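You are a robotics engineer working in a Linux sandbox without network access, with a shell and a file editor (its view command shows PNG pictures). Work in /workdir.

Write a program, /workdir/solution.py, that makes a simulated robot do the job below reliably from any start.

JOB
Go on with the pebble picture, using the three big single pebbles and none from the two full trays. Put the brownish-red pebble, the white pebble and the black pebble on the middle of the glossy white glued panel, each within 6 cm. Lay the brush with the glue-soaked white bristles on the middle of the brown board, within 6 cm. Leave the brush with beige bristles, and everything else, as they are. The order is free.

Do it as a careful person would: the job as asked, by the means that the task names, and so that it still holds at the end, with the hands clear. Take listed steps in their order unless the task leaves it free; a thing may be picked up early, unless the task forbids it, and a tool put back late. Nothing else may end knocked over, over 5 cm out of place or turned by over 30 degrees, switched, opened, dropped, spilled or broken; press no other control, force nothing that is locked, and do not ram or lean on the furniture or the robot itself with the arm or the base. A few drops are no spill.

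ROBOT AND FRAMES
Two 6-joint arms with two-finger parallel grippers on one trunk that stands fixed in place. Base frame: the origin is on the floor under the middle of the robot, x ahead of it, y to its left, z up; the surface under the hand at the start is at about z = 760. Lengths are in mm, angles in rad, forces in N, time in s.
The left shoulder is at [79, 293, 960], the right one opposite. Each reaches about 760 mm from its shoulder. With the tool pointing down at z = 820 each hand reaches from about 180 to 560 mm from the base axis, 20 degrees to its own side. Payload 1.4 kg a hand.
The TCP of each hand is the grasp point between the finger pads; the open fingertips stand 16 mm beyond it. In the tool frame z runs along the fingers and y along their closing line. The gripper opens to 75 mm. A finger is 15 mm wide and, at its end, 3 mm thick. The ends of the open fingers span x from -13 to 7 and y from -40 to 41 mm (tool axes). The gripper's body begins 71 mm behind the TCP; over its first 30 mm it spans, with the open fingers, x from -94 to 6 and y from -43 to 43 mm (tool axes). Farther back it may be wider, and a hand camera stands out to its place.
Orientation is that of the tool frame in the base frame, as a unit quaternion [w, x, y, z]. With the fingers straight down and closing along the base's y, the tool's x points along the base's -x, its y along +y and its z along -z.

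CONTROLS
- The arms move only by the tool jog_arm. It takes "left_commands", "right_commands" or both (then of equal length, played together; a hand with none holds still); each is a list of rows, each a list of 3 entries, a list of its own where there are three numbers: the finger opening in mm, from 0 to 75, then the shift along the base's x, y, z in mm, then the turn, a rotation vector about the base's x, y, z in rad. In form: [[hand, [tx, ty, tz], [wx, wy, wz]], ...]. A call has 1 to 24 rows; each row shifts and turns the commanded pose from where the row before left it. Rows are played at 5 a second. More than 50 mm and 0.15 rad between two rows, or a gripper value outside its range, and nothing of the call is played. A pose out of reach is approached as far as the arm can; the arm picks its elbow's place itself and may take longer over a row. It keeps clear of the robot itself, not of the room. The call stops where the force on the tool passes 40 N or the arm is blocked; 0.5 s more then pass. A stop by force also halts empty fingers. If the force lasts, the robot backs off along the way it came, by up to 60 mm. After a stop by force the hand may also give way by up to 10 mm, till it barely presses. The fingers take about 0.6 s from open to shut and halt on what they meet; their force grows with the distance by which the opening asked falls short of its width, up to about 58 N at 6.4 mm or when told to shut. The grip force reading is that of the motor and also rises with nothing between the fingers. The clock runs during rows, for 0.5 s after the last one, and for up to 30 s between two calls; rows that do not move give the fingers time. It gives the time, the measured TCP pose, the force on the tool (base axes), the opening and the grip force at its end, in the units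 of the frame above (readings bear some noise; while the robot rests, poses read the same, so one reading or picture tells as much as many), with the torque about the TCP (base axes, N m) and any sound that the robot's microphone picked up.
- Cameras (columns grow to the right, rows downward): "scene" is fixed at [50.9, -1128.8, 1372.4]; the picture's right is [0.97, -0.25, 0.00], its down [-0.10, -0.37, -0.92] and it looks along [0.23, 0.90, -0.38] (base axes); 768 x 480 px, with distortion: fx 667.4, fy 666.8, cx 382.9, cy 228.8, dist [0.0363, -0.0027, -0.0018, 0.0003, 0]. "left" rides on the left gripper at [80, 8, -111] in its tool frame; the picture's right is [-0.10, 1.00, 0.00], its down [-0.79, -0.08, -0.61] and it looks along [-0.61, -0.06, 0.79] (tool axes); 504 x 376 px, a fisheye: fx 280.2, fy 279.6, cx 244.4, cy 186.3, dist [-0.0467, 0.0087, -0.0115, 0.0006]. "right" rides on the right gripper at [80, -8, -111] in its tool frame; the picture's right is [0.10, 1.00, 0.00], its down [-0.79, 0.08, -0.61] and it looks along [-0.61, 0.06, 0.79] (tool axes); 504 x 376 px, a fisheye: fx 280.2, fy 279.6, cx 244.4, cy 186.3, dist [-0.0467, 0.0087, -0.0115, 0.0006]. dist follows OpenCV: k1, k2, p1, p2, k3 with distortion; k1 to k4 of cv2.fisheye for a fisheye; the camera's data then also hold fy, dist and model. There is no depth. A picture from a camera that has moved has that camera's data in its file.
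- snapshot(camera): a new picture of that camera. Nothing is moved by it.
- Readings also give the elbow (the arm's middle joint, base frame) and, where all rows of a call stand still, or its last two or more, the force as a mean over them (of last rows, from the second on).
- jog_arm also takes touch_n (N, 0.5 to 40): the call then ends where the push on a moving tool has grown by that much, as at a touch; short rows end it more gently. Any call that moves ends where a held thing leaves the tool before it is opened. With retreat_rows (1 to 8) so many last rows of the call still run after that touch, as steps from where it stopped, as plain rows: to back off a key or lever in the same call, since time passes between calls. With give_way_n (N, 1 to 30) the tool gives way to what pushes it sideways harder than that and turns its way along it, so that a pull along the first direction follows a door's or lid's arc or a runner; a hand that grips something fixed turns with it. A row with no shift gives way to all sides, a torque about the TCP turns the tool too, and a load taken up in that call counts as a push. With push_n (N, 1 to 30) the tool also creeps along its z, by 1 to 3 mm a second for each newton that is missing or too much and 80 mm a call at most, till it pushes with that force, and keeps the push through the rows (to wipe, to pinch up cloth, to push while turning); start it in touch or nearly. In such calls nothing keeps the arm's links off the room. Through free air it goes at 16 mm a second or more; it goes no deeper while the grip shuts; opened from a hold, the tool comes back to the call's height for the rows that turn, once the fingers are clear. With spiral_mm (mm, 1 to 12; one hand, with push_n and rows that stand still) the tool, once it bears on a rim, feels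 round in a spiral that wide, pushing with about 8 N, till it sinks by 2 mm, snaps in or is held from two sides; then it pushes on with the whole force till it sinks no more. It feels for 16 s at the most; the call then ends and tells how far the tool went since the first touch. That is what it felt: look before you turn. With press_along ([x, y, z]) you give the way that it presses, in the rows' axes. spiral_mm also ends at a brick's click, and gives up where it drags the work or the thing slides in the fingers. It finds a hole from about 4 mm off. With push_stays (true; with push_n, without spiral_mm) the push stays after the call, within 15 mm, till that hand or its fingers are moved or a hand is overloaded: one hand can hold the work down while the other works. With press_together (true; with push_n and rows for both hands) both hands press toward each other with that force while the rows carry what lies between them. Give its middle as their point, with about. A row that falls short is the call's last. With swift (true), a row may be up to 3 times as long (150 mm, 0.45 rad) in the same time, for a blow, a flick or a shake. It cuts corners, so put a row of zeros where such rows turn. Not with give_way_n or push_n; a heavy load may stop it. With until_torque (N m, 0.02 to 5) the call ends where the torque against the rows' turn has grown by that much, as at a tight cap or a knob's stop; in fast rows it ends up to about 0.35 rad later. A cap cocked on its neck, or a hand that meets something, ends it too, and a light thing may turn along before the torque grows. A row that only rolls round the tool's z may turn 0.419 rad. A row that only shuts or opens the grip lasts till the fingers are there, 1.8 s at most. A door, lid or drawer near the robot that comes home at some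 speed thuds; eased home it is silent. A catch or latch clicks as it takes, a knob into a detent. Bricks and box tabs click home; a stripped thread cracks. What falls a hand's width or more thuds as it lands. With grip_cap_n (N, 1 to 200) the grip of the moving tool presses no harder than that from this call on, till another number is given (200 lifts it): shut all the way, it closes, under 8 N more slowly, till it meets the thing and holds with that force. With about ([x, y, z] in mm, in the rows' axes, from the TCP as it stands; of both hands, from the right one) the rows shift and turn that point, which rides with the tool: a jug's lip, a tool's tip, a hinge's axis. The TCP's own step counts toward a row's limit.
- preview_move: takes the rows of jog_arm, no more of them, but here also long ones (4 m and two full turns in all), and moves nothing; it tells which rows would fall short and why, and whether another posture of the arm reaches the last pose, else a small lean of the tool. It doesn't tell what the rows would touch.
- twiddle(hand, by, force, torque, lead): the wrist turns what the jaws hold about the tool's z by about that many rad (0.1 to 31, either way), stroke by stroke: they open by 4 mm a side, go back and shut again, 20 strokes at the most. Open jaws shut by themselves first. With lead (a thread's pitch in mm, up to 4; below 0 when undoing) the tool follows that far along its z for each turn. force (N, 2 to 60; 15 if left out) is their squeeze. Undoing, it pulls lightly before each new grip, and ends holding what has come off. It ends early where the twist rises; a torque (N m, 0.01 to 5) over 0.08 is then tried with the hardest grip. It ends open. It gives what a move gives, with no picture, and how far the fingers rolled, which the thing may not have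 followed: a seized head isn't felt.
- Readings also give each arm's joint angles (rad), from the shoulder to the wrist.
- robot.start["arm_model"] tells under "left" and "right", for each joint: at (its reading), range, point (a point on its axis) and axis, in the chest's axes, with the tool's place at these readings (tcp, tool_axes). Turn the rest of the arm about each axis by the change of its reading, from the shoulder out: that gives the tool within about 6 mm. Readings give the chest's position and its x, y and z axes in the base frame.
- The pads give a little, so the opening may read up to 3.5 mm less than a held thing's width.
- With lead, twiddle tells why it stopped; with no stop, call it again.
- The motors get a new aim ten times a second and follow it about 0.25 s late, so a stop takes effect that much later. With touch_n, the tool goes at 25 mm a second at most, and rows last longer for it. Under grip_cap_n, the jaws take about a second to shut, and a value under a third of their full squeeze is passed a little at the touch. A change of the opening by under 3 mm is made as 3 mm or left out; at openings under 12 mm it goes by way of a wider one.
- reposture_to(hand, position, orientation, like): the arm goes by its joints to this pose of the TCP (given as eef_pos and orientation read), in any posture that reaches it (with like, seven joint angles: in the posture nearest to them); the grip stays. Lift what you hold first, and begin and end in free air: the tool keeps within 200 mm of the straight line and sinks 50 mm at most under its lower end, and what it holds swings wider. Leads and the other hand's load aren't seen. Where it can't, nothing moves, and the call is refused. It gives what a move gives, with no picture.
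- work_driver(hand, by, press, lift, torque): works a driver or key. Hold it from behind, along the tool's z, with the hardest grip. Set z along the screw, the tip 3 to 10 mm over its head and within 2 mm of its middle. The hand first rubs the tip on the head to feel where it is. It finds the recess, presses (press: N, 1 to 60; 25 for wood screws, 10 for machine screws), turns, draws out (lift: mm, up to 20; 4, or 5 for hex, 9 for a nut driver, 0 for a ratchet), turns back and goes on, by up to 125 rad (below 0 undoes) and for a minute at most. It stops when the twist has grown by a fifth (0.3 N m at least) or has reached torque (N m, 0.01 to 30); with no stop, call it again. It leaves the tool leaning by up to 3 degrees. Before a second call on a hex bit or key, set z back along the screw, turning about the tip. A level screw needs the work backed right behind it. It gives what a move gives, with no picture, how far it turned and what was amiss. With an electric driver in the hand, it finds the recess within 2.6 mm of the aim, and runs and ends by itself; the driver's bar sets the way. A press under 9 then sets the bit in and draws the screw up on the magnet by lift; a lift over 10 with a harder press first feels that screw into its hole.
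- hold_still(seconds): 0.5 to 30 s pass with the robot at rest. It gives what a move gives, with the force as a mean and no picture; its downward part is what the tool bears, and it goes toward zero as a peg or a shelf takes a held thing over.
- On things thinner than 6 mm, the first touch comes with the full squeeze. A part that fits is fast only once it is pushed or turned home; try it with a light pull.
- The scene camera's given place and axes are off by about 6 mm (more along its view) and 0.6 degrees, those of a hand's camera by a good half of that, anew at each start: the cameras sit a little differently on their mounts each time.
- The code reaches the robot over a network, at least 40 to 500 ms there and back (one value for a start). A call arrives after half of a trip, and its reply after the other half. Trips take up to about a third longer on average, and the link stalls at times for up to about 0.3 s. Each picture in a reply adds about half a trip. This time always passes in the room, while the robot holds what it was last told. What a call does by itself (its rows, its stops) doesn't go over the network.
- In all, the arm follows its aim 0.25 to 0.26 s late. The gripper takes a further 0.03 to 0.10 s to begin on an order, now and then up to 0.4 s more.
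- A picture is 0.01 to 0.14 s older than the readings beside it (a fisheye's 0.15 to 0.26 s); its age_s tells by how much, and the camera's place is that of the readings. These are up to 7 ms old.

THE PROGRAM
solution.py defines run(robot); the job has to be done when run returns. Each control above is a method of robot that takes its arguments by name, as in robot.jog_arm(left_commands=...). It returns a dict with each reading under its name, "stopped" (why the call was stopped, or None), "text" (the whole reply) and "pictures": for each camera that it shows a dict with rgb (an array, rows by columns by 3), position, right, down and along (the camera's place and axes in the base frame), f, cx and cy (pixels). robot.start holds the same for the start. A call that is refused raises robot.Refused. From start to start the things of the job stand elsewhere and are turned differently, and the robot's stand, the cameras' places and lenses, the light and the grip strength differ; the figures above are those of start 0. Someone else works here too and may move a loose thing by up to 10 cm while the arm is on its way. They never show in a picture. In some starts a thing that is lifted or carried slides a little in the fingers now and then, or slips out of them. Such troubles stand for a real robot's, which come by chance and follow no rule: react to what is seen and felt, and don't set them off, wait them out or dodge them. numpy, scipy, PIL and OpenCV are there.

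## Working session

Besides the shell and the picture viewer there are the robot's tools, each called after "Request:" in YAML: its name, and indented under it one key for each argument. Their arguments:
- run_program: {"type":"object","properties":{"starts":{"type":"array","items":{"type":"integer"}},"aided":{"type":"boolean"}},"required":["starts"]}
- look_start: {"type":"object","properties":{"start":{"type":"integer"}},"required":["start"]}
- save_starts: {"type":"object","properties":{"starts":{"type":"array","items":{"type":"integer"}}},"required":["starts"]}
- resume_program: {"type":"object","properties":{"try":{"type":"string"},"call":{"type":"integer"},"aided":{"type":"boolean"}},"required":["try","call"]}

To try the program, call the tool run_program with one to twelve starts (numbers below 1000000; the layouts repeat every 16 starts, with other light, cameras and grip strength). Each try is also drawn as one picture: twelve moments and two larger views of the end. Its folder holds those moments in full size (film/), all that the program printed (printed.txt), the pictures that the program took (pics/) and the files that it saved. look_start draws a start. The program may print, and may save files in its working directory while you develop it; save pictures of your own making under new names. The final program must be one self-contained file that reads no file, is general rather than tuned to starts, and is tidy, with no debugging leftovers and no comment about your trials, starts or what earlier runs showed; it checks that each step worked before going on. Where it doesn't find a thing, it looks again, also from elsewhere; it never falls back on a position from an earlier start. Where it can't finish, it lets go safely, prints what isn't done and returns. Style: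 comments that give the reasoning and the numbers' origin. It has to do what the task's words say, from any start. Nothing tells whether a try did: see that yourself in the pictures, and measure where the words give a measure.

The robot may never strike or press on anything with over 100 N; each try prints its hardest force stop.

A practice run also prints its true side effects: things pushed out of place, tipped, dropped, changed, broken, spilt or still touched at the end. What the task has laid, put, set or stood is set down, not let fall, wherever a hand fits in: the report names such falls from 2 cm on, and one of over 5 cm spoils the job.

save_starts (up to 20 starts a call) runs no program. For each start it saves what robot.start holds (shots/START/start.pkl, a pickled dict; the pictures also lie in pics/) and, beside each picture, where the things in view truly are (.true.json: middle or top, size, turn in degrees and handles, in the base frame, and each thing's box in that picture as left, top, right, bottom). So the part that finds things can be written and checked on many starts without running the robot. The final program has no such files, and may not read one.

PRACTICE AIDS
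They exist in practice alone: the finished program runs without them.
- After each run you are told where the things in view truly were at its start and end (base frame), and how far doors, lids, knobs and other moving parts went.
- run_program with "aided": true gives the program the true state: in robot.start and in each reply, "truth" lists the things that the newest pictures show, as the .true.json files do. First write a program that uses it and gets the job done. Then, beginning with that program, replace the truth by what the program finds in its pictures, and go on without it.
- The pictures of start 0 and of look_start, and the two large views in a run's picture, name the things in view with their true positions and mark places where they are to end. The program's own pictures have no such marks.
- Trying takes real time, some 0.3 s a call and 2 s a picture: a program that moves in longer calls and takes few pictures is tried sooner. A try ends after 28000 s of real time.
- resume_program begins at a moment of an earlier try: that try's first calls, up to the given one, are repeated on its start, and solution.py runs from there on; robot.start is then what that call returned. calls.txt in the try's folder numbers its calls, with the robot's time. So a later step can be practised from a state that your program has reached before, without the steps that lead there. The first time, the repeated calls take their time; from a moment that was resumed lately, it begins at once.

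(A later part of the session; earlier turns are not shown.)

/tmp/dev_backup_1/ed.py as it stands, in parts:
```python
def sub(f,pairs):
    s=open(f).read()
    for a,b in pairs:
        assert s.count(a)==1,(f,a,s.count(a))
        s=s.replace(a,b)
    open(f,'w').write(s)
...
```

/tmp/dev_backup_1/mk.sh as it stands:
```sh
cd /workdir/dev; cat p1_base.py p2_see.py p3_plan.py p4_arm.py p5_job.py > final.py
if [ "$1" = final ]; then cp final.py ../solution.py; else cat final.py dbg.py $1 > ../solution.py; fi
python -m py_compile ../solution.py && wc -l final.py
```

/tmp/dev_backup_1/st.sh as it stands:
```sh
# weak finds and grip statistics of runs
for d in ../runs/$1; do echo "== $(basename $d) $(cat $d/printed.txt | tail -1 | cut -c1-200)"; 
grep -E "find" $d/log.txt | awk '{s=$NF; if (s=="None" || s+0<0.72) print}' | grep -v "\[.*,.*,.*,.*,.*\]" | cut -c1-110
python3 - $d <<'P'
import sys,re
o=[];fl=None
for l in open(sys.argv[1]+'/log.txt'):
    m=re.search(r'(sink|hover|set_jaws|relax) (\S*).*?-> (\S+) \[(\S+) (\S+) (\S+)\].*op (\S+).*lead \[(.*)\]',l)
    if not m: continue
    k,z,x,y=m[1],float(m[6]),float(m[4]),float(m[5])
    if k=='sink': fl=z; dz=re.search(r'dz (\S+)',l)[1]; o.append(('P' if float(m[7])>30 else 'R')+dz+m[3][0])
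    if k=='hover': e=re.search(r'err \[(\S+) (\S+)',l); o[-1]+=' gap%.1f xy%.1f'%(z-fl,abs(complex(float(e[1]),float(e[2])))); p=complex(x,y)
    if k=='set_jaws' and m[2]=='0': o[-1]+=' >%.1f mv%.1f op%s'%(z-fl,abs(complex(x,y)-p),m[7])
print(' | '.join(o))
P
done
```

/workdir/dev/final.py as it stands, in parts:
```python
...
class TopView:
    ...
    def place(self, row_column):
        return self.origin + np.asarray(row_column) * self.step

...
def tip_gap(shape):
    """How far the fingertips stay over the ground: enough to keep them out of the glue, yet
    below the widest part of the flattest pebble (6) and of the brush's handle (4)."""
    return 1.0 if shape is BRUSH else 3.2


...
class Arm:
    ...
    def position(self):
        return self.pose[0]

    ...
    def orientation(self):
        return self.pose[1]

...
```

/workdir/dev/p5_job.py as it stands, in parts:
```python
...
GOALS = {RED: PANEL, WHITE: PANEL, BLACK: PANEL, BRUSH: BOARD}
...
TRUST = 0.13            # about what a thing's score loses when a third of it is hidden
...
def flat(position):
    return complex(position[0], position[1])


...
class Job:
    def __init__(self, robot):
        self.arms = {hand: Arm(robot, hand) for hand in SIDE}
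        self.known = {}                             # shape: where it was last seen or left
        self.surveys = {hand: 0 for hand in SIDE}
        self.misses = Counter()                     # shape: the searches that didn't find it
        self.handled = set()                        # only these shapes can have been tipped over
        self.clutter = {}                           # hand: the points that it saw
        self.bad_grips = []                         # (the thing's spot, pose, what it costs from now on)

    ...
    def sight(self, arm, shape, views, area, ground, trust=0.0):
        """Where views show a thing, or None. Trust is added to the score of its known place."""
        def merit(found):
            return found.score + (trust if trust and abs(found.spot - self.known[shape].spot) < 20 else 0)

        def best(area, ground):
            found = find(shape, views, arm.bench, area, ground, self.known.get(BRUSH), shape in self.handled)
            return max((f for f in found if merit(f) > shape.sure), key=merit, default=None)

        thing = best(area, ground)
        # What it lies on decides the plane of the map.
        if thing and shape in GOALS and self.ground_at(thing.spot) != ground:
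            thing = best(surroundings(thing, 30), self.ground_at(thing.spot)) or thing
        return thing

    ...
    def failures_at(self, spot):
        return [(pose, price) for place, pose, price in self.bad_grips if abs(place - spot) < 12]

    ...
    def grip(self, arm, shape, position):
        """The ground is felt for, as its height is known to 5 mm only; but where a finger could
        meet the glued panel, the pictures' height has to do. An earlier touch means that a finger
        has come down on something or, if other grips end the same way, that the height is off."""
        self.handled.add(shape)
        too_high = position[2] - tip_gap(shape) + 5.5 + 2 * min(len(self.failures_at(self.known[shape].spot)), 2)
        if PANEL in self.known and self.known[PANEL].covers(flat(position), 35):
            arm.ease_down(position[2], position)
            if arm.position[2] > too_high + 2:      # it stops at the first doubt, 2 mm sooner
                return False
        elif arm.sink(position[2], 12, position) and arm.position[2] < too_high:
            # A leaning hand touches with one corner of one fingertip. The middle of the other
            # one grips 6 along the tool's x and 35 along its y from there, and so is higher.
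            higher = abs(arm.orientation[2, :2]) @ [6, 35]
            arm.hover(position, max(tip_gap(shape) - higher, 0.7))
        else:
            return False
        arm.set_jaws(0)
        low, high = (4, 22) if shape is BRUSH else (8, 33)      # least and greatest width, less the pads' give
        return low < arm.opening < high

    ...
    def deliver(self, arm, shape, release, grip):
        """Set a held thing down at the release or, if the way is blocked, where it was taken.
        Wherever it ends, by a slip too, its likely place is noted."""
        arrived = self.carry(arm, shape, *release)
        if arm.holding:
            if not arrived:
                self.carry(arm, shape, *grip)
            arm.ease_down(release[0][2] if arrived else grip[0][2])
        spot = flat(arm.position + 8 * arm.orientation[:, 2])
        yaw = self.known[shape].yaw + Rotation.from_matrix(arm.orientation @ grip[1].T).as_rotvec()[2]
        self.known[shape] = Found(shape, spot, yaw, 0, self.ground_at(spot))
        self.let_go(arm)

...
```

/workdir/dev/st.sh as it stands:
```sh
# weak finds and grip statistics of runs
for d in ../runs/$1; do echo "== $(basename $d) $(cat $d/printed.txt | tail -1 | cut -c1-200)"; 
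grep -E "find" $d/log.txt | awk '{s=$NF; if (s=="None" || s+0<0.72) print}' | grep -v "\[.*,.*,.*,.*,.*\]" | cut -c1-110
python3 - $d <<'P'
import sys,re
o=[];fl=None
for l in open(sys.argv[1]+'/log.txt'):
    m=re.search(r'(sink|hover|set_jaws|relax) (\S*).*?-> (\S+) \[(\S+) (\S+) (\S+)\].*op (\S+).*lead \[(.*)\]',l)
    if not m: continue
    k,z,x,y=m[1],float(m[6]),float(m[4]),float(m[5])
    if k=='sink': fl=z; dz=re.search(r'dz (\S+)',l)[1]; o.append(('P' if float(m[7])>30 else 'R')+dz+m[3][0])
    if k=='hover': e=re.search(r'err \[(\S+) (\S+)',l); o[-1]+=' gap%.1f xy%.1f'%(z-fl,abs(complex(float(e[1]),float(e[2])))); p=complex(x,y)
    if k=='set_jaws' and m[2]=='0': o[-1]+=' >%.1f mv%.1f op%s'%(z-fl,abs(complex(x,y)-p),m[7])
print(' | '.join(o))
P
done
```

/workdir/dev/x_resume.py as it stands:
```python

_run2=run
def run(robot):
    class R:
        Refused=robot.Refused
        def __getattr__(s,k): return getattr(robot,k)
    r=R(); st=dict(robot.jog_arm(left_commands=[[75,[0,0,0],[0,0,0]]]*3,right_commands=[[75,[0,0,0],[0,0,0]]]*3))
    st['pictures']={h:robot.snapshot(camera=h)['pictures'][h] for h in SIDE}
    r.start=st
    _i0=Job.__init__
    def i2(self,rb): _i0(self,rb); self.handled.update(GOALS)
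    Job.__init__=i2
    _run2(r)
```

```bash
cd /workdir/dev; export OMP_NUM_THREADS=1
python - <<'P'
from ed import *
sub('p5_job.py',[("""        self.handled = set()                        # only these shapes can have been tipped over
""","""        self.handled = {}                           # shape: where a hand last had it, and may have tipped it
"""),
("""        \"\"\"Where views show a thing, or None. Trust is added to the score of its known place.\"\"\"
        def merit(found):
            return found.score + (trust if trust and abs(found.spot - self.known[shape].spot) < 20 else 0)
""","""        \"\"\"Where views show a thing, or None. Trust is added to the score of its known place. Over
        200 from where a hand had it (100 for a push, 100 for a roll) a look-alike is the likelier.\"\"\"
        def merit(found):
            stayed = trust and abs(found.spot - self.known[shape].spot) < 20
            strayed = shape in self.handled and abs(found.spot - self.handled[shape]) > 200
            return found.score + trust * stayed - TRUST * strayed
"""),
("""        self.handled.add(shape)
        too_high = position[2] - tip_gap(shape) + 5.5 + 2 * min(len(self.failures_at(self.known[shape].spot)), 2)
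""","""        self.handled[shape] = spot = self.known[shape].spot
        too_high = position[2] - tip_gap(shape) + 5.5 + 2 * min(len(self.failures_at(spot)), 2)
"""),
("""        spot = flat(arm.position + 8 * arm.orientation[:, 2])
""","""        self.handled[shape] = spot = flat(arm.position + 8 * arm.orientation[:, 2])
""")])
s=open('x_resume.py').read().replace("self.handled.update(GOALS)","pass")
open('x_resume.py','w').write(s)
P
bash mk.sh; awk 'length>118' final.py
```

```text
1331 final.py
```

Request:
run_program:
  starts: [1010,1058,1074,1090,1106,1034,1035,1036,1037]

```text
start 1010: the program ran to its end; ended at 476 s after 334 calls; force stops 0; side effects: none; picture: runs/029_start1010/film.png
truly, at the start (base frame, mm): large veined round pebble middle [250.0, -9.0, 768.0], turned -140.0 degrees; glued panel top [482.0, -98.0, 768.0], turned 135.0 degrees; large chipped pebble middle [305.0, 12.0, 767.0], turned -134.0 degrees; large veined round pebble middle [182.0, -146.0, 766.0], turned 53.0 degrees; glue brush middle [241.0, 160.0, 764.0], turned -110.0 degrees; brown board top [559.0, 167.0, 768.0], turned -101.0 degrees; painted board middle [554.0, 168.0, 764.0], turned -101.0 degrees; glued panel middle [484.0, -100.0, 764.0], turned 135.0 degrees; veined round pebble middle [391.0, -340.0, 767.0], turned 66.0 degrees; chipped pebble middle [406.0, -340.0, 768.0], turned 111.0 degrees; paper sheet middle [550.0, -50.0, 760.0], its own corners [[402.0, 55.0, 760.0], [401.0, -155.0, 760.0], [698.0, -155.0, 761.0], [699.0, 55.0, 760.0]], 100% lying open; large angular pebble middle [429.0, -341.0, 771.0], turned -136.0 degrees; round pebble middle [400.0, -356.0, 769.0], turned -29.0 degrees; bare panel middle [515.0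, 400.0, 764.0], turned -88.0 degrees; paint brush middle [385.0, 449.0, 764.0], turned 88.0 degrees; veined angular pebble middle [418.0, -364.0, 767.0], turned 40.0 degrees
truly, at the end (base frame, mm): large veined round pebble middle [483.0, -67.0, 777.0], turned -170.0 degrees; glued panel top [482.0, -98.0, 768.0], turned 135.0 degrees; large chipped pebble middle [511.0, -112.0, 776.0], turned 159.0 degrees; large veined round pebble middle [453.0, -109.0, 774.0], turned 10.0 degrees; glue brush middle [559.0, 172.0, 772.0], turned 72.0 degrees; brown board top [559.0, 167.0, 768.0], turned -101.0 degrees; round pebble middle [395.0, -424.0, 770.0], turned 125.0 degrees; small veined round pebble middle [399.0, -387.0, 767.0], turned -80.0 degrees; speckled round pebble middle [400.0, -405.0, 767.0], turned 147.0 degrees; speckled round pebble middle [399.0, -373.0, 767.0], turned -142.0 degrees; round pebble middle [400.0, -356.0, 769.0], turned -29.0 degrees; speckled round pebble middle [397.0, -446.0, 768.0], turned -159.0 degrees; speckled round pebble middle [415.0, -394.0, 770.0], turned -163.0 degrees; paint brush middle [385.0, 449.0, 764.0], turned 88.0 degrees; round pebble middle [415.0, -415.0, 768.0], turned -149.0 degrees; long pebble middle [413.0, -433.0, 767.0], turned -131.0 degrees
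s:l s:r m:brown m:white m:black STOP:stopped in row 6 (left hand): the held thing left the tool; the comman takefail:glue brus m:glue  m:glue  t=476

start 1058: the program ran to its end; ended at 394 s after 318 calls; force stops 0; side effects: none; picture: runs/029_start1058/film.png
truly, at the start (base frame, mm): large veined round pebble middle [250.0, -9.0, 768.0], turned -140.0 degrees; glued panel top [482.0, -98.0, 768.0], turned 135.0 degrees; large chipped pebble middle [305.0, 12.0, 767.0], turned -134.0 degrees; large veined round pebble middle [182.0, -146.0, 766.0], turned 53.0 degrees; glue brush middle [241.0, 160.0, 764.0], turned -110.0 degrees; brown board top [559.0, 167.0, 768.0], turned -101.0 degrees; glued panel middle [484.0, -100.0, 764.0], turned 135.0 degrees; painted board middle [554.0, 168.0, 764.0], turned -101.0 degrees; veined round pebble middle [391.0, -340.0, 767.0], turned 66.0 degrees; chipped pebble middle [406.0, -340.0, 768.0], turned 111.0 degrees; large angular pebble middle [429.0, -341.0, 771.0], turned -136.0 degrees; long pebble middle [452.0, -330.0, 767.0], turned 14.0 degrees; paper sheet middle [550.0, -50.0, 760.0], its own corners [[402.0, 55.0, 760.0], [401.0, -155.0, 760.0], [698.0, -155.0, 761.0], [699.0, 55.0, 760.0]], 100% lying open; round pebble middle [400.0, -356.0, 769.0], turned -29.0 degrees; speckled chipped pebble middle [463.0, -343.0, 768.0], turned 171.0 degrees; angular pebble middle [447.0, -350.0, 768.0], turned 112.0 degrees
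truly, at the end (base frame, mm): large veined round pebble middle [484.0, -68.0, 777.0], turned -165.0 degrees; glued panel top [482.0, -98.0, 768.0], turned 135.0 degrees; large chipped pebble middle [510.0, -101.0, 779.0], turned 172.0 degrees; large veined round pebble middle [455.0, -108.0, 774.0], turned 29.0 degrees; glue brush middle [548.0, 166.0, 772.0], turned -15.0 degrees; brown board top [559.0, 167.0, 768.0], turned -101.0 degrees; small chipped pebble middle [390.0, -395.0, 766.0], turned -116.0 degrees; round pebble middle [395.0, -424.0, 770.0], turned 125.0 degrees; small veined round pebble middle [399.0, -387.0, 767.0], turned -80.0 degrees; speckled round pebble middle [400.0, -405.0, 767.0], turned 147.0 degrees; speckled round pebble middle [399.0, -373.0, 767.0], turned -142.0 degrees; paint brush middle [385.0, 449.0, 764.0], turned 88.0 degrees; round pebble middle [400.0, -356.0, 769.0], turned -29.0 degrees; speckled round pebble middle [397.0, -446.0, 768.0], turned -159.0 degrees; veined round pebble middle [391.0, -340.0, 767.0], turned 66.0 degrees; speckled round pebble middle [415.0, -394.0, 770.0], turned -163.0 degrees
s:l s:r m:brown m:white takefail:black peb m:black m:black m:glue  t=393

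start 1074: the program ran to its end; ended at 374 s after 292 calls; force stops 0; side effects: none; picture: runs/029_start1074/film.png
truly, at the start (base frame, mm): large veined round pebble middle [250.0, -9.0, 768.0], turned -140.0 degrees; glued panel top [482.0, -98.0, 768.0], turned 135.0 degrees; large chipped pebble middle [305.0, 12.0, 767.0], turned -134.0 degrees; large veined round pebble middle [182.0, -146.0, 766.0], turned 53.0 degrees; glue brush middle [241.0, 160.0, 764.0], turned -110.0 degrees; brown board top [559.0, 167.0, 768.0], turned -101.0 degrees; glued panel middle [484.0, -100.0, 764.0], turned 135.0 degrees; small long pebble middle [400.0, -328.0, 766.0], turned -166.0 degrees; small veined angular pebble middle [415.0, -330.0, 767.0], turned 22.0 degrees; veined round pebble middle [391.0, -340.0, 767.0], turned 66.0 degrees; chipped pebble middle [406.0, -340.0, 768.0], turned 111.0 degrees; large angular pebble middle [429.0, -341.0, 771.0], turned -136.0 degrees; long pebble middle [452.0, -330.0, 767.0], turned 14.0 degrees; round pebble middle [400.0, -356.0, 769.0], turned -29.0 degrees; long pebble middle [468.0, -329.0, 766.0], turned -156.0 degrees; painted board middle [554.0, 168.0, 764.0], turned -101.0 degrees
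truly, at the end (base frame, mm): large veined round pebble middle [484.0, -67.0, 777.0], turned -158.0 degrees; glued panel top [482.0, -98.0, 768.0], turned 135.0 degrees; large chipped pebble middle [508.0, -113.0, 776.0], turned 141.0 degrees; large veined round pebble middle [456.0, -109.0, 774.0], turned 66.0 degrees; glue brush middle [550.0, 165.0, 772.0], turned -15.0 degrees; brown board top [559.0, 167.0, 768.0], turned -101.0 degrees; small chipped pebble middle [390.0, -395.0, 766.0], turned -116.0 degrees; round pebble middle [395.0, -424.0, 770.0], turned 125.0 degrees; small veined round pebble middle [389.0, -364.0, 766.0], turned -67.0 degrees; speckled round pebble middle [400.0, -405.0, 767.0], turned 147.0 degrees; small veined round pebble middle [399.0, -387.0, 767.0], turned -80.0 degrees; paint brush middle [385.0, 449.0, 764.0], turned 88.0 degrees; speckled round pebble middle [399.0, -373.0, 767.0], turned -142.0 degrees; speckled round pebble middle [397.0, -446.0, 768.0], turned -159.0 degrees; round pebble middle [400.0, -356.0, 769.0], turned -29.0 degrees; small veined angular pebble middle [389.0, -461.0, 767.0], turned 70.0 degrees
s:l s:r m:brown m:white m:black m:glue  t=373

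start 1090: the program ran to its end; ended at 441 s after 317 calls; force stops 0; side effects: none; picture: runs/029_start1090/film.png
truly, at the start (base frame, mm): large veined round pebble middle [250.0, -9.0, 768.0], turned -140.0 degrees; glued panel top [482.0, -98.0, 768.0], turned 135.0 degrees; large chipped pebble middle [305.0, 12.0, 767.0], turned -134.0 degrees; large veined round pebble middle [182.0, -146.0, 766.0], turned 53.0 degrees; glue brush middle [241.0, 161.0, 764.0], turned -110.0 degrees; brown board top [559.0, 167.0, 768.0], turned -101.0 degrees; glued panel middle [484.0, -100.0, 764.0], turned 135.0 degrees; chipped pebble middle [406.0, -340.0, 768.0], turned 111.0 degrees; round pebble middle [400.0, -356.0, 769.0], turned -29.0 degrees; large angular pebble middle [429.0, -341.0, 771.0], turned -136.0 degrees; paper sheet middle [550.0, -50.0, 760.0], its own corners [[402.0, 55.0, 760.0], [402.0, -155.0, 760.0], [698.0, -155.0, 761.0], [699.0, 55.0, 760.0]], 100% lying open; speckled round pebble middle [400.0, -373.0, 767.0], turned -142.0 degrees; veined angular pebble middle [419.0, -364.0, 767.0], turned 40.0 degrees; painted board middle [554.0, 168.0, 764.0], turned -101.0 degrees; angular pebble middle [437.0, -365.0, 769.0], turned -60.0 degrees; speckled chipped pebble middle [463.0, -343.0, 768.0], turned 171.0 degrees
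truly, at the end (base frame, mm): large veined round pebble middle [484.0, -68.0, 777.0], turned -165.0 degrees; glued panel top [482.0, -98.0, 768.0], turned 135.0 degrees; large chipped pebble middle [515.0, -117.0, 776.0], turned 174.0 degrees; large veined round pebble middle [458.0, -110.0, 774.0], turned 62.0 degrees; glue brush middle [542.0, 167.0, 772.0], turned -13.0 degrees; brown board top [559.0, 167.0, 768.0], turned -101.0 degrees; small chipped pebble middle [390.0, -395.0, 766.0], turned -116.0 degrees; round pebble middle [395.0, -424.0, 770.0], turned 125.0 degrees; speckled round pebble middle [400.0, -405.0, 767.0], turned 147.0 degrees; small veined round pebble middle [399.0, -387.0, 767.0], turned -80.0 degrees; paint brush middle [385.0, 449.0, 764.0], turned 88.0 degrees; speckled round pebble middle [400.0, -373.0, 767.0], turned -142.0 degrees; speckled round pebble middle [397.0, -446.0, 768.0], turned -159.0 degrees; round pebble middle [400.0, -356.0, 769.0], turned -29.0 degrees; veined round pebble middle [391.0, -340.0, 767.0], turned 66.0 degrees; speckled round pebble middle [415.0, -394.0, 770.0], turned -163.0 degrees
s:l s:r m:brown m:white takefail:black peb m:black m:black m:glue  t=440

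start 1106: the program ran to its end; ended at 396 s after 308 calls; force stops 0; side effects: none; picture: runs/029_start1106/film.png
truly, at the start (base frame, mm): large veined round pebble middle [250.0, -9.0, 768.0], turned -140.0 degrees; glued panel top [482.0, -98.0, 768.0], turned 135.0 degrees; large chipped pebble middle [305.0, 12.0, 767.0], turned -134.0 degrees; large veined round pebble middle [182.0, -146.0, 766.0], turned 53.0 degrees; glue brush middle [241.0, 161.0, 764.0], turned -110.0 degrees; brown board top [559.0, 167.0, 768.0], turned -101.0 degrees; glued panel middle [484.0, -100.0, 764.0], turned 135.0 degrees; veined round pebble middle [391.0, -340.0, 767.0], turned 66.0 degrees; paper sheet middle [550.0, -50.0, 760.0], its own corners [[402.0, 55.0, 760.0], [402.0, -155.0, 760.0], [698.0, -155.0, 761.0], [699.0, 55.0, 760.0]], 100% lying open; chipped pebble middle [406.0, -340.0, 768.0], turned 111.0 degrees; large angular pebble middle [429.0, -341.0, 771.0], turned -136.0 degrees; round pebble middle [400.0, -356.0, 769.0], turned -29.0 degrees; veined angular pebble middle [419.0, -364.0, 767.0], turned 40.0 degrees; angular pebble middle [447.0, -350.0, 768.0], turned 112.0 degrees; speckled chipped pebble middle [463.0, -343.0, 768.0], turned 171.0 degrees; speckled round pebble middle [400.0, -373.0, 767.0], turned -142.0 degrees
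truly, at the end (base frame, mm): large veined round pebble middle [484.0, -66.0, 777.0], turned -161.0 degrees; glued panel top [482.0, -98.0, 768.0], turned 135.0 degrees; large chipped pebble middle [502.0, -110.0, 776.0], turned 142.0 degrees; large veined round pebble middle [453.0, -112.0, 774.0], turned 73.0 degrees; glue brush middle [553.0, 165.0, 772.0], turned -15.0 degrees; brown board top [559.0, 167.0, 768.0], turned -101.0 degrees; round pebble middle [395.0, -424.0, 770.0], turned 125.0 degrees; speckled round pebble middle [400.0, -405.0, 767.0], turned 147.0 degrees; small veined round pebble middle [399.0, -387.0, 767.0], turned -80.0 degrees; speckled round pebble middle [400.0, -373.0, 767.0], turned -142.0 degrees; speckled round pebble middle [397.0, -446.0, 768.0], turned -159.0 degrees; round pebble middle [400.0, -356.0, 769.0], turned -29.0 degrees; paint brush middle [385.0, 449.0, 764.0], turned 88.0 degrees; veined round pebble middle [391.0, -340.0, 767.0], turned 66.0 degrees; speckled round pebble middle [415.0, -394.0, 770.0], turned -163.0 degrees; round pebble middle [415.0, -415.0, 768.0], turned -149.0 degrees
s:l s:r m:brown m:white takefail:black peb m:black m:black m:glue  t=395

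start 1034: the program ran to its end; ended at 393 s after 315 calls; force stops 0; side effects: none; picture: runs/029_start1034/film.png
truly, at the start (base frame, mm): large veined round pebble middle [332.0, 17.0, 768.0], turned 5.0 degrees; glued panel top [611.0, -77.0, 768.0], turned 98.0 degrees; large chipped pebble middle [203.0, -15.0, 767.0], turned 130.0 degrees; large veined round pebble middle [356.0, -258.0, 766.0], turned 112.0 degrees; glue brush middle [284.0, 262.0, 764.0], turned -18.0 degrees; brown board top [619.0, 189.0, 768.0], turned 8.0 degrees; small long pebble middle [400.0, -328.0, 766.0], turned -166.0 degrees; small veined angular pebble middle [415.0, -330.0, 767.0], turned 22.0 degrees; paper sheet middle [550.0, -50.0, 760.0], its own corners [[402.0, 55.0, 760.0], [401.0, -155.0, 761.0], [698.0, -155.0, 760.0], [699.0, 55.0, 760.0]], 100% lying open; veined round pebble middle [391.0, -340.0, 767.0], turned 66.0 degrees; chipped pebble middle [406.0, -340.0, 768.0], turned 111.0 degrees; long pebble middle [452.0, -330.0, 767.0], turned 14.0 degrees; large angular pebble middle [429.0, -341.0, 771.0], turned -136.0 degrees; long pebble middle [468.0, -329.0, 766.0], turned -156.0 degrees; round pebble middle [400.0, -356.0, 769.0], turned -29.0 degrees; speckled chipped pebble middle [463.0, -343.0, 768.0], turned 171.0 degrees
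truly, at the end (base frame, mm): large veined round pebble middle [614.0, -49.0, 777.0], turned 3.0 degrees; glued panel top [611.0, -77.0, 768.0], turned 98.0 degrees; large chipped pebble middle [637.0, -98.0, 776.0], turned 170.0 degrees; large veined round pebble middle [581.0, -92.0, 774.0], turned -151.0 degrees; glue brush middle [615.0, 188.0, 772.0], turned 94.0 degrees; brown board top [619.0, 189.0, 768.0], turned 8.0 degrees; round pebble middle [395.0, -424.0, 770.0], turned 125.0 degrees; small veined round pebble middle [389.0, -364.0, 766.0], turned -67.0 degrees; speckled round pebble middle [400.0, -405.0, 767.0], turned 147.0 degrees; small veined round pebble middle [399.0, -387.0, 767.0], turned -80.0 degrees; speckled round pebble middle [399.0, -373.0, 767.0], turned -142.0 degrees; paint brush middle [385.0, 449.0, 764.0], turned 88.0 degrees; speckled round pebble middle [397.0, -446.0, 768.0], turned -159.0 degrees; round pebble middle [400.0, -356.0, 769.0], turned -29.0 degrees; veined round pebble middle [391.0, -340.0, 767.0], turned 66.0 degrees; speckled round pebble middle [415.0, -394.0, 770.0], turned -163.0 degrees
s:l s:r m:brown takefail:white peb m:white m:white m:black m:glue  t=392

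start 1035: the program ran to its end; ended at 374 s after 290 calls; force stops 0; side effects: none; picture: runs/029_start1035/film.png
truly, at the start (base frame, mm): large veined round pebble middle [314.0, -80.0, 768.0], turned -39.0 degrees; glued panel top [533.0, -57.0, 768.0], turned -96.0 degrees; large chipped pebble middle [257.0, 140.0, 767.0], turned -117.0 degrees; large veined round pebble middle [201.0, -250.0, 766.0], turned -164.0 degrees; glue brush middle [266.0, 241.0, 764.0], turned -33.0 degrees; brown board top [593.0, 180.0, 768.0], turned 177.0 degrees; glued panel middle [533.0, -54.0, 764.0], turned -96.0 degrees; paper sheet middle [550.0, -50.0, 760.0], its own corners [[402.0, 55.0, 760.0], [402.0, -155.0, 761.0], [699.0, -155.0, 761.0], [699.0, 55.0, 760.0]], 100% lying open; painted board middle [593.0, 185.0, 764.0], turned 177.0 degrees; small veined angular pebble middle [415.0, -330.0, 767.0], turned 22.0 degrees; veined round pebble middle [391.0, -340.0, 767.0], turned 66.0 degrees; chipped pebble middle [406.0, -340.0, 768.0], turned 111.0 degrees; paint brush middle [385.0, 449.0, 764.0], turned 88.0 degrees; bare panel middle [515.0, 400.0, 764.0], turned -88.0 degrees; large angular pebble middle [429.0, -341.0, 771.0], turned -136.0 degrees; long pebble middle [452.0, -330.0, 767.0], turned 14.0 degrees
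truly, at the end (base frame, mm): large veined round pebble middle [536.0, -26.0, 777.0], turned 26.0 degrees; glued panel top [533.0, -57.0, 768.0], turned -96.0 degrees; large chipped pebble middle [563.0, -69.0, 776.0], turned -159.0 degrees; large veined round pebble middle [509.0, -70.0, 774.0], turned -149.0 degrees; glue brush middle [590.0, 181.0, 772.0], turned -119.0 degrees; brown board top [593.0, 180.0, 768.0], turned 177.0 degrees; round pebble middle [395.0, -424.0, 770.0], turned 125.0 degrees; paint brush middle [385.0, 449.0, 764.0], turned 88.0 degrees; small veined round pebble middle [399.0, -387.0, 767.0], turned -80.0 degrees; speckled round pebble middle [400.0, -405.0, 767.0], turned 147.0 degrees; speckled round pebble middle [400.0, -373.0, 767.0], turned -142.0 degrees; round pebble middle [400.0, -356.0, 769.0], turned -29.0 degrees; speckled round pebble middle [397.0, -446.0, 768.0], turned -159.0 degrees; veined round pebble middle [391.0, -340.0, 767.0], turned 66.0 degrees; speckled round pebble middle [415.0, -394.0, 770.0], turned -163.0 degrees; round pebble middle [415.0, -415.0, 768.0], turned -149.0 degrees
s:l s:r m:brown m:white m:black m:glue  t=374

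start 1036: the program ran to its end; ended at 391 s after 286 calls; force stops 0; side effects: none; picture: runs/029_start1036/film.png
truly, at the start (base frame, mm): large veined round pebble middle [295.0, -35.0, 768.0], turned 72.0 degrees; glued panel top [588.0, -95.0, 768.0], turned 85.0 degrees; large chipped pebble middle [355.0, 6.0, 767.0], turned -36.0 degrees; large veined round pebble middle [244.0, -197.0, 766.0], turned -168.0 degrees; glue brush middle [209.0, 229.0, 764.0], turned -83.0 degrees; brown board top [475.0, 168.0, 768.0], turned 7.0 degrees; painted board middle [476.0, 163.0, 764.0], turned 7.0 degrees; small long pebble middle [400.0, -328.0, 766.0], turned -166.0 degrees; paper sheet middle [550.0, -50.0, 760.0], its own corners [[401.0, 55.0, 760.0], [401.0, -155.0, 761.0], [698.0, -155.0, 761.0], [698.0, 55.0, 760.0]], 100% lying open; veined round pebble middle [391.0, -340.0, 767.0], turned 66.0 degrees; small veined angular pebble middle [415.0, -330.0, 767.0], turned 22.0 degrees; chipped pebble middle [406.0, -340.0, 768.0], turned 111.0 degrees; large angular pebble middle [429.0, -341.0, 771.0], turned -136.0 degrees; bare panel middle [515.0, 400.0, 764.0], turned -88.0 degrees; round pebble middle [400.0, -356.0, 769.0], turned -29.0 degrees; long pebble middle [452.0, -330.0, 767.0], turned 14.0 degrees
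truly, at the end (base frame, mm): large veined round pebble middle [590.0, -66.0, 777.0], turned 17.0 degrees; glued panel top [588.0, -95.0, 768.0], turned 85.0 degrees; large chipped pebble middle [615.0, -116.0, 776.0], turned 16.0 degrees; large veined round pebble middle [557.0, -106.0, 774.0], turned -159.0 degrees; glue brush middle [466.0, 149.0, 772.0], turned 59.0 degrees; brown board top [475.0, 168.0, 768.0], turned 7.0 degrees; round pebble middle [395.0, -424.0, 770.0], turned 125.0 degrees; speckled round pebble middle [400.0, -405.0, 767.0], turned 147.0 degrees; small veined round pebble middle [399.0, -387.0, 767.0], turned -80.0 degrees; speckled round pebble middle [399.0, -373.0, 767.0], turned -142.0 degrees; round pebble middle [400.0, -356.0, 769.0], turned -29.0 degrees; speckled round pebble middle [397.0, -446.0, 768.0], turned -159.0 degrees; veined round pebble middle [391.0, -340.0, 767.0], turned 66.0 degrees; speckled round pebble middle [415.0, -394.0, 770.0], turned -163.0 degrees; paint brush middle [385.0, 449.0, 764.0], turned 88.0 degrees; round pebble middle [415.0, -415.0, 768.0], turned -149.0 degrees
s:l s:r m:brown m:white m:black m:glue  t=390

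start 1037: the program ran to its end; ended at 512 s after 297 calls; force stops 0; side effects: none; picture: runs/029_start1037/film.png
truly, at the start (base frame, mm): large veined round pebble middle [260.0, 29.0, 768.0], turned -78.0 degrees; glued panel top [539.0, -84.0, 768.0], turned -93.0 degrees; large chipped pebble middle [348.0, -9.0, 767.0], turned -135.0 degrees; large veined round pebble middle [218.0, -88.0, 766.0], turned 63.0 degrees; glue brush middle [274.0, 295.0, 764.0], turned 134.0 degrees; brown board top [610.0, 212.0, 768.0], turned -104.0 degrees; small long pebble middle [400.0, -278.0, 766.0], turned -166.0 degrees; veined round pebble middle [391.0, -290.0, 767.0], turned 66.0 degrees; small veined angular pebble middle [415.0, -280.0, 767.0], turned 22.0 degrees; chipped pebble middle [406.0, -290.0, 768.0], turned 111.0 degrees; large angular pebble middle [429.0, -291.0, 771.0], turned -136.0 degrees; round pebble middle [400.0, -306.0, 769.0], turned -29.0 degrees; long pebble middle [452.0, -280.0, 767.0], turned 14.0 degrees; veined angular pebble middle [419.0, -314.0, 767.0], turned 40.0 degrees; long pebble middle [468.0, -279.0, 766.0], turned -156.0 degrees; speckled round pebble middle [400.0, -323.0, 767.0], turned -142.0 degrees
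truly, at the end (base frame, mm): large veined round pebble middle [546.0, -51.0, 777.0], turned -161.0 degrees; glued panel top [539.0, -84.0, 768.0], turned -93.0 degrees; large chipped pebble middle [566.0, -99.0, 776.0], turned -158.0 degrees; large veined round pebble middle [516.0, -93.0, 774.0], turned 39.0 degrees; glue brush middle [603.0, 215.0, 772.0], turned -84.0 degrees; brown board top [610.0, 212.0, 768.0], turned -104.0 degrees; round pebble middle [395.0, -374.0, 770.0], turned 125.0 degrees; speckled round pebble middle [397.0, -396.0, 768.0], turned -159.0 degrees; large long pebble middle [392.0, -431.0, 768.0], turned 97.0 degrees; large angular pebble middle [407.0, -417.0, 770.0], turned 99.0 degrees; speckled round pebble middle [400.0, -355.0, 767.0], turned 147.0 degrees; large long pebble middle [395.0, -458.0, 768.0], turned -49.0 degrees; long pebble middle [413.0, -383.0, 767.0], turned -131.0 degrees; small veined round pebble middle [399.0, -337.0, 767.0], turned -80.0 degrees; round pebble middle [406.0, -449.0, 767.0], turned -37.0 degrees; round pebble middle [418.0, -397.0, 768.0], turned -108.0 degrees
s:l s:r m:brown m:white m:black m:glue  t=511
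```

```bash
cd /workdir/dev; export OMP_NUM_THREADS=1; bash st.sh '029*'; awk '/MOVE glue/{f=1} f' ../runs/029_start1010/log.txt | cut -c1-170 | head -50; awk '/MOVE white/{f=1} f' ../runs/029_start1058/log.txt | cut -c1-170 | head -62
```

```text
== 029_start1010 s:l s:r m:brown m:white m:black STOP:stopped in row 6 (left hand): the held thing left the tool; the comman takefail:glue brus m:glue  m:glue  t=476
P-6.6T gap2.7 xy1.9 >2.8 mv0.4 op22.0 | R5.8F | P-6.7T gap2.4 xy0.8 >1.1 mv1.4 op21.3 | R6.3F | P-4.1T gap1.5 xy2.1 >0.2 mv1.3 op21.3 | R6.2F | P1.2T gap1.1 xy1.6 >0.4 mv0.5 op14.8 | P1.7T gap0.2 xy0.8 >-0.2 mv2.4 op12.9 | R6.5F
== 029_start1034 s:l s:r m:brown takefail:white peb m:white m:white m:black m:glue  t=392
 167.8 #111   find white pebble [20] 760.0 (198-13j) => 198.3 -13.8 yaw 136  score 0.35
 188.6 #128   find white pebble [23] 760.0 (198-14j) => None
P-4.4T gap2.2 xy1.6 >1.4 mv0.9 op22.6 | R5.0F | P-0.6T gap0.1 xy0.3 >-0.1 mv1.8 op21.1 | R7.1F | P-3.6T gap3.7 xy2.5 >3.6 mv0.2 op21.0 | R6.0F | P1.2T gap1.3 xy1.7 >3.4 mv3.9 op13.8 | R7.7F
== 029_start1035 s:l s:r m:brown m:white m:black m:glue  t=374
P-4.7T gap1.7 xy0.6 >1.2 mv0.9 op22.4 | R6.2F | P-4.5T gap0.7 xy0.8 >1.2 mv0.9 op21.4 | R5.3F | P-3.0T gap2.3 xy0.4 >1.1 mv0.8 op21.1 | R6.1F | P0.6T gap1.6 xy1.1 >2.5 mv2.1 op13.8 | R7.1F
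== 029_start1036 s:l s:r m:brown m:white m:black m:glue  t=390
P-1.8T gap3.1 xy0.4 >2.5 mv0.9 op22.4 | R6.8F | P-3.2T gap2.8 xy0.2 >1.3 mv0.4 op21.4 | R6.0F | P-0.4T gap4.0 xy2.2 >4.0 mv0.2 op20.8 | R6.2F | P0.5T gap1.1 xy0.8 >0.8 mv1.3 op19.1 | R6.0F
== 029_start1037 s:l s:r m:brown m:white m:black m:glue  t=511
P-4.5T gap2.6 xy0.4 >1.6 mv0.9 op22.4 | R6.7F | P-5.8T gap3.2 xy1.1 >2.4 mv2.1 op21.4 | R7.7F | P-3.8T gap1.4 xy0.3 >1.3 mv0.3 op21.0 | R4.5F | P1.4T gap0.9 xy0.9 >0.9 mv1.7 op13.4 | R6.7F
== 029_start1058 s:l s:r m:brown m:white takefail:black peb m:black m:black m:glue  t=393
 224.2 #169   find black pebble [24] 760.0 (178-148j) => None
 258.7 #192   find black pebble [27] 760.0 (180-148j) => None
P-6.0T gap3.6 xy1.1 >3.6 mv0.2 op22.2 | R6.7F | P-6.9T gap3.6 xy0.4 >1.7 mv2.2 op21.1 | R6.7F | P-4.2T gap2.7 xy0.2 >2.3 mv0.5 op21.1 | R6.3F | P0.1T gap0.8 xy0.2 >0.7 mv0.1 op13.7 | R7.6F
== 029_start1074 s:l s:r m:brown m:white m:black m:glue  t=373
 233.3 #167   find black pebble [24] 760.0 (178-146j) => 177.8 -146.8 yaw 65  score 0.68
P-5.7T gap3.6 xy1.9 >3.2 mv0.2 op22.2 | R6.6F | P-6.4T gap2.7 xy1.1 >2.7 mv0.4 op21.4 | R7.1F | P-3.4T gap1.4 xy1.9 >1.4 mv0.4 op25.3 | R6.8F | P2.2T gap1.3 xy0.5 >0.1 mv2.5 op14.6 | R6.0F
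== 029_start1090 s:l s:r m:brown m:white takefail:black peb m:black m:black m:glue  t=440
 251.2 #171   find black pebble [24] 760.0 (178-146j) => None
 289.4 #194   find black pebble [27] 760.0 (180-148j) => None
P-5.7T gap3.6 xy2.2 >3.5 mv0.3 op22.2 | R6.5F | P-6.3T gap3.9 xy0.5 >3.5 mv1.0 op21.2 | R6.5F | P-4.3T gap1.8 xy0.6 >1.5 mv1.1 op26.0 | R6.9F | P1.7T gap1.4 xy0.7 >1.2 mv1.7 op15.0 | R7.4F
== 029_start1106 s:l s:r m:brown m:white takefail:black peb m:black m:black m:glue  t=395
 226.2 #163   find black pebble [24] 760.0 (177-147j) => None
 260.6 #186   find black pebble [27] 760.0 (180-148j) => None
P-6.0T gap4.1 xy1.1 >3.8 mv1.7 op22.3 | R7.6F | P-6.8T gap3.6 xy0.5 >3.1 mv2.3 op21.3 | R5.8F | P-4.2T gap1.5 xy0.8 >1.0 mv0.6 op26.0 | R5.6F | P0.9T gap1.6 xy1.1 >1.7 mv2.0 op14.1 | R6.2F
 310.2 #215 MOVE glue brush
 313.1 #216     r move err [-2.4 -1.4 -6.5] n 1 -> True [438.8 -118.4 873.5] (30 8 0) op 74.9 gf 0 lead [2.3 1.3 6.5]
 316.9 #217     r move err [-0.9 1.1 -3.1] n 1 -> True [299.1 -398.9 976.9] (0 0 0) op 74.9 gf 0 lead [0.8 -1.1 3.2]
 316.9 #217 INSPECT  brown board 
 320.3 #218     l move err [-0.2 2.7 2.0] n 1 -> True [466.0 200.2 923.9] (-20 9 0) op 74.9 gf 0 lead [0.3 -2.6 -2.0]
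 320.3 #220     look 26
 320.3 #220   find brown board [26] 760.0 (555+165j) => 547.9 168.7 yaw 169  score 0.90
 320.3 #220 INSPECT  glue brush 
 326.6 #221     l move err [0.6 -0.8 -0.3] n 1 -> True [245.4 189.0 903.8] (-100 0 0) op 74.9 gf 0 lead [-0.6 0.8 0.3]
 326.6 #223     look 27
 326.6 #223   find glue brush [27] 760.0 (240+162j) => 238.5 163.5 yaw 248  score 0.94
 330.7 #225     l set_jaws 38.0 n 2 -> None [245.4 189.0 903.8] (-100 0 0) op 39.5 gf 0 lead [-0.6 0.8 0.2]
 330.7 #226     l can_come_down err [7.4 26.9 125.5] n 1 -> True [245.4 189.0 903.8] (-100 0 0) op 39.5 gf 0 lead [-0.6 0.8 0.2]
 330.7 #226 TAKE  glue brush  
 333.3 #227     l move err [2.1 -1.5 2.6] n 1 -> True [240.1 160.6 812.9] (-112 16 1) op 39.5 gf 0 lead [-2.1 1.5 -2.7]
 333.3 #229     look 28
 333.3 #229   find glue brush [28] 760.0 (239+164j) => 236.2 162.0 yaw 248  score 0.92
 345.0 #240     l sink dz 1.2 n 11 -> True [235.5 160.9 779.5] (-111 16 1) op 39.5 gf 1 lead [-1.7 -0.1 -9.8]
 352.9 #247     l relax  n 1 -> None [236.7 159.4 780.6] (-112 16 1) op 39.5 gf 0 lead [-1.8 0.4 -2.0]
 352.9 #247     l hover err [1.0 -1.3 2.3] n 7 -> None [236.7 159.4 780.6] (-112 16 1) op 39.5 gf 0 lead [-1.8 0.4 -2.0]
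 355.6 #249     l set_jaws 0 n 2 -> None [236.3 159.1 779.9] (-112 16 0) op 14.8 gf 30 lead [-1.4 0.7 -1.2]
 358.6 #250      stop left stopped in row 6 (left hand): the held thing left the tool; the commanded pose is now the measured one
 358.6 #250     l move err [-1.9 2.2 -2.7] n 1 -> False [233.8 162.8 811.6] (-111 15 -1) op 0.0 gf 30 lead [0.0 0.0 0.0]
 361.2 #252     l set_jaws 34 n 2 -> None [233.7 162.7 811.7] (-111 15 -1) op 33.8 gf 0 lead [0.1 0.1 -0.1]
 363.1 #253     l move err [-2.3 2.4 -3.1] n 1 -> True [231.3 165.1 844.5] (-111 15 -1) op 33.8 gf 0 lead [2.3 -2.4 3.2]
 363.1 #253 TAKE FAILED
 363.1 #253 MOVE glue brush
 363.1 #253 INSPECT  brown board 
 365.6 #255     l set_jaws 75.0 n 2 -> None [232.4 164.0 845.7] (-111 15 -1) op 74.9 gf 0 lead [1.3 -1.3 2.0]
 373.2 #257     l move err [-1.3 -0.9 3.2] n 2 -> True [457.5 135.3 925.1] (19 8 0) op 74.9 gf 0 lead [1.4 0.9 -3.2]
 373.2 #259     look 29
 373.2 #259   find brown board [29] 760.0 (548+169j) => 554.4 164.1 yaw 168  score 0.89
 373.2 #259 INSPECT  glue brush 
 378.1 #260     l move err [2.9 0.2 0.5] n 1 -> True [221.3 140.9 904.6] (51 0 0) op 74.9 gf 0 lead [-2.9 -0.2 -0.6]
 378.1 #262     look 30
 378.1 #262   find glue brush [30] 760.0 (236+162j) => 231.8 160.1 yaw 249  score 0.93
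 382.8 #264     l set_jaws 38.0 n 2 -> None [219.3 140.6 904.1] (51 0 1) op 39.1 gf 0 lead [-0.9 0.2 -0.1]
 382.8 #265     l can_come_down err [-16.1 -28.9 127.1] n 1 -> True [219.3 140.6 904.1] (51 0 1) op 39.1 gf 0 lead [-0.9 0.2 -0.1]
 382.8 #265 TAKE  glue brush  
 385.6 #266     l move err [2.2 -1.3 2.5] n 1 -> True [237.5 168.2 811.5] (69 0 0) op 39.1 gf 0 lead [-2.2 1.3 -2.5]
 385.6 #268     look 31
 385.6 #268   find glue brush [31] 760.0 (232+160j) => 231.6 162.4 yaw 249  score 0.95
 398.0 #279     l sink dz 1.7 n 11 -> True [234.9 171.7 778.7] (69 0 0) op 39.1 gf 1 lead [-1.6 1.2 -10.5]
 407.8 #288     l relax  n 1 -> None [235.8 171.3 778.9] (69 0 0) op 39.1 gf 0 lead [-2.9 2.3 -2.4]
 407.8 #288     l hover err [0.7 -0.4 1.9] n 9 -> None [235.8 171.3 778.9] (69 0 0) op 39.1 gf 0 lead [-2.9 2.3 -2.4]
 410.8 #290     l set_jaws 0 n 2 -> None [233.6 172.3 778.5] (69 0 0) op 12.9 gf 30 lead [-0.7 1.3 -2.0]
 412.8 #291     l move err [-2.9 0.6 -2.4] n 1 -> True [232.2 172.3 810.6] (69 0 1) op 12.9 gf 29 lead [2.9 -0.5 2.5]
 412.8 #291 DELIVER  glue brush  
 412.8 #291 CARRY  glue brush  
 422.0 #293     l move err [-0.6 -1.8 3.5] n 2 -> True [551.9 162.8 823.0] (-105 0 8) op 12.9 gf 31 lead [0.7 1.7 -3.6]
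 153.4 #100 MOVE white pebble
 153.4 #100 INSPECT  glued panel 
 157.2 #101     r move err [1.5 0.7 -3.0] n 1 -> True [395.8 -68.9 915.0] (-20 8 0) op 74.9 gf 0 lead [-1.6 -0.7 3.0]
 157.2 #103     look 18
 157.2 #103   find glued panel [18] 760.0 (477-100j) => 476.3 -94.2 yaw 45  score 0.87
 157.2 #103 INSPECT  white pebble 
 162.8 #104     r move err [-0.1 -1.7 2.9] n 1 -> True [303.7 7.5 859.2] (49 0 0) op 74.9 gf 0 lead [0.1 1.7 -2.9]
 162.8 #106     look 19
 162.8 #106   find white pebble [19] 760.0 (304+9j) => 300.8 10.0 yaw 50  score 0.90
 165.6 #108     r set_jaws 48.0 n 2 -> None [303.4 8.0 859.1] (49 0 0) op 48.0 gf 0 lead [0.4 1.2 -2.8]
 165.6 #109     r can_come_down err [2.5 -2.0 79.9] n 1 -> True [303.4 8.0 859.1] (49 0 0) op 48.0 gf 0 lead [0.4 1.2 -2.8]
 165.6 #109 TAKE  white pebble  
 167.3 #110     r move err [0.7 0.8 6.9] n 1 -> True [301.6 10.8 818.1] (50 0 0) op 48.0 gf 0 lead [-0.6 -0.7 -6.9]
 167.3 #112     look 20
 167.3 #112   find white pebble [20] 760.0 (301+10j) => 300.0 9.2 yaw 50  score 0.90
 179.5 #127     r sink dz -6.9 n 15 -> True [299.8 9.2 772.3] (50 0 0) op 48.0 gf 0 lead [-0.1 -2.0 -13.4]
 185.9 #134     r relax  n 1 -> None [300.4 9.3 775.9] (50 0 0) op 48.0 gf 0 lead [-0.0 -1.7 -2.6]
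 185.9 #134     r hover err [0.4 0.2 -3.3] n 7 -> None [300.4 9.3 775.9] (50 0 0) op 48.0 gf 0 lead [-0.0 -1.7 -2.6]
 188.5 #136     r set_jaws 0 n 2 -> None [298.8 7.8 774.0] (50 0 0) op 21.1 gf 28 lead [1.6 -0.2 -0.7]
 190.5 #137     r move err [-3.0 -3.4 -7.1] n 1 -> True [297.0 5.8 808.1] (50 -1 0) op 21.1 gf 28 lead [2.9 3.2 7.1]
 190.5 #137 DELIVER  white pebble  
 190.5 #137 CARRY  white pebble  
 194.9 #138     r move err [-3.1 2.8 3.5] n 1 -> True [493.0 -105.6 824.0] (-21 17 1) op 21.1 gf 29 lead [3.0 -2.9 -3.4]
 200.4 #145     r sink dz 6.7 n 7 -> False [495.8 -105.0 795.2] (-21 17 1) op 21.1 gf 28 lead [0.3 -3.4 -7.7]
 204.4 #149     r relax  n 1 -> None [496.1 -105.7 788.7] (-22 17 1) op 21.1 gf 28 lead [0.1 -2.6 -2.5]
 204.4 #149     r ease_down dz 0.2 n 11 -> None [496.1 -105.7 788.7] (-22 17 1) op 21.1 gf 28 lead [0.1 -2.6 -2.5]
 204.4 #149     TRACE 32.9/-5.9 29.3/-7.3 25.2/-8.2 19.3/-7.2 14.4/-7.3 9.7/-7.5 6.7/-7.7 3.2/-6.2 2.8/-7.8 0.2/-7.1
 206.1 #151     r set_jaws 35.1 n 2 -> None [495.4 -106.1 788.5] (-22 17 1) op 35.1 gf 0 lead [0.8 -2.2 -2.3]
 207.9 #152     r move err [-3.9 -0.6 -7.7] n 1 -> True [491.5 -106.7 816.8] (-21 16 0) op 35.1 gf 0 lead [3.7 0.5 7.7]
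 207.9 #152 INSPECT  white pebble
 209.7 #154     r set_jaws 75.0 n 2 -> None [491.2 -106.9 817.1] (-21 16 0) op 74.9 gf 0 lead [4.0 0.7 7.4]
 211.1 #155     r move err [1.3 2.2 9.4] n 1 -> True [489.0 -100.4 872.8] (-21 10 1) op 74.9 gf 0 lead [-1.3 -2.2 -9.3]
 211.1 #157     look 21
 211.1 #157   find white pebble [21] 768.0 (498-106j) => 507.5 -101.9 yaw 168 EDGE score 0.87
 211.1 #157 MOVE black pebble
 211.1 #157 INSPECT  glued panel 
 215.2 #158     r move err [2.2 -0.5 -2.0] n 1 -> True [402.5 -138.7 916.0] (30 7 -1) op 74.9 gf 0 lead [-2.2 0.5 1.9]
 215.2 #160     look 22
 215.2 #160   find glued panel [22] 760.0 (476-94j) => 476.4 -99.4 yaw 45  score 0.88
 215.2 #160 INSPECT  black pebble 
 219.5 #161     r move err [0.4 -0.4 -0.0] n 1 -> True [212.7 -143.4 879.3] (11 -16 0) op 74.9 gf 0 lead [-0.3 0.4 0.0]
 219.5 #163     look 23
 219.5 #163   find black pebble [23] 760.0 (182-148j) => 177.8 -147.6 yaw 58  score 0.84
 222.1 #165     r set_jaws 48.0 n 2 -> None [212.6 -143.4 879.3] (11 -16 0) op 48.4 gf 0 lead [-0.2 0.4 0.0]
 222.1 #166     r can_come_down err [30.8 4.2 99.3] n 1 -> True [212.6 -143.4 879.3] (11 -16 0) op 48.4 gf 0 lead [-0.2 0.4 0.0]
 222.1 #166 TAKE  black pebble  
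 224.2 #167     r move err [0.8 0.8 3.0] n 1 -> True [184.8 -146.7 814.9] (0 -15 0) op 48.4 gf 0 lead [-0.7 -0.8 -3.0]
 224.2 #169     look 24
 224.2 #169   find black pebble [24] 760.0 (178-148j) => None
 226.3 #171     r set_jaws 62.4 n 2 -> None [184.7 -146.6 814.8] (0 -15 0) op 62.0 gf 0 lead [-0.6 -0.9 -2.9]
 228.1 #172     r move err [-2.3 -1.9 -2.1] n 1 -> True [182.3 -148.6 848.8] (0 -16 0) op 62.0 gf 0 lead [2.3 1.9 2.1]
 228.1 #172 TAKE FAILED
 228.1 #172 MOVE black pebble
 228.1 #172 INSPECT  glued panel 
 230.3 #174     r set_jaws 75.0 n 2 -> None [182.2 -148.1 848.9] (0 -16 0) op 74.9 gf 0 lead [2.4 1.4 2.0]
 231.7 #175     r move err [-2.5 1.8 2.4] n 1 -> True [219.5 -146.3 851.3] (0 -15 1) op 74.9 gf 0 lead [2.5 -1.8 -2.4]
 234.8 #176     r move err [-2.6 0.0 3.0] n 1 -> True [397.8 -143.2 921.0] (30 8 0) op 74.9 gf 0 lead [2.7 0.0 -3.0]
 236.1 #177     r move err [-2.0 -0.5 1.9] n 1 -> True [398.4 -143.8 919.9] (30 8 0) op 74.9 gf 0 lead [2.1 0.5 -1.9]
 236.1 #179     look 25
 236.1 #179   find glued panel [25] 760.0 (476-99j) => 478.3 -101.6 yaw 44  score 0.89
 236.1 #179 INSPECT  black pebble 
 244.5 #181     r move err [1.8 0.7 1.4] n 2 -> True [206.3 -162.3 880.7] (150 16 0) op 74.9 gf 0 lead [-1.8 -0.7 -1.5]
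```

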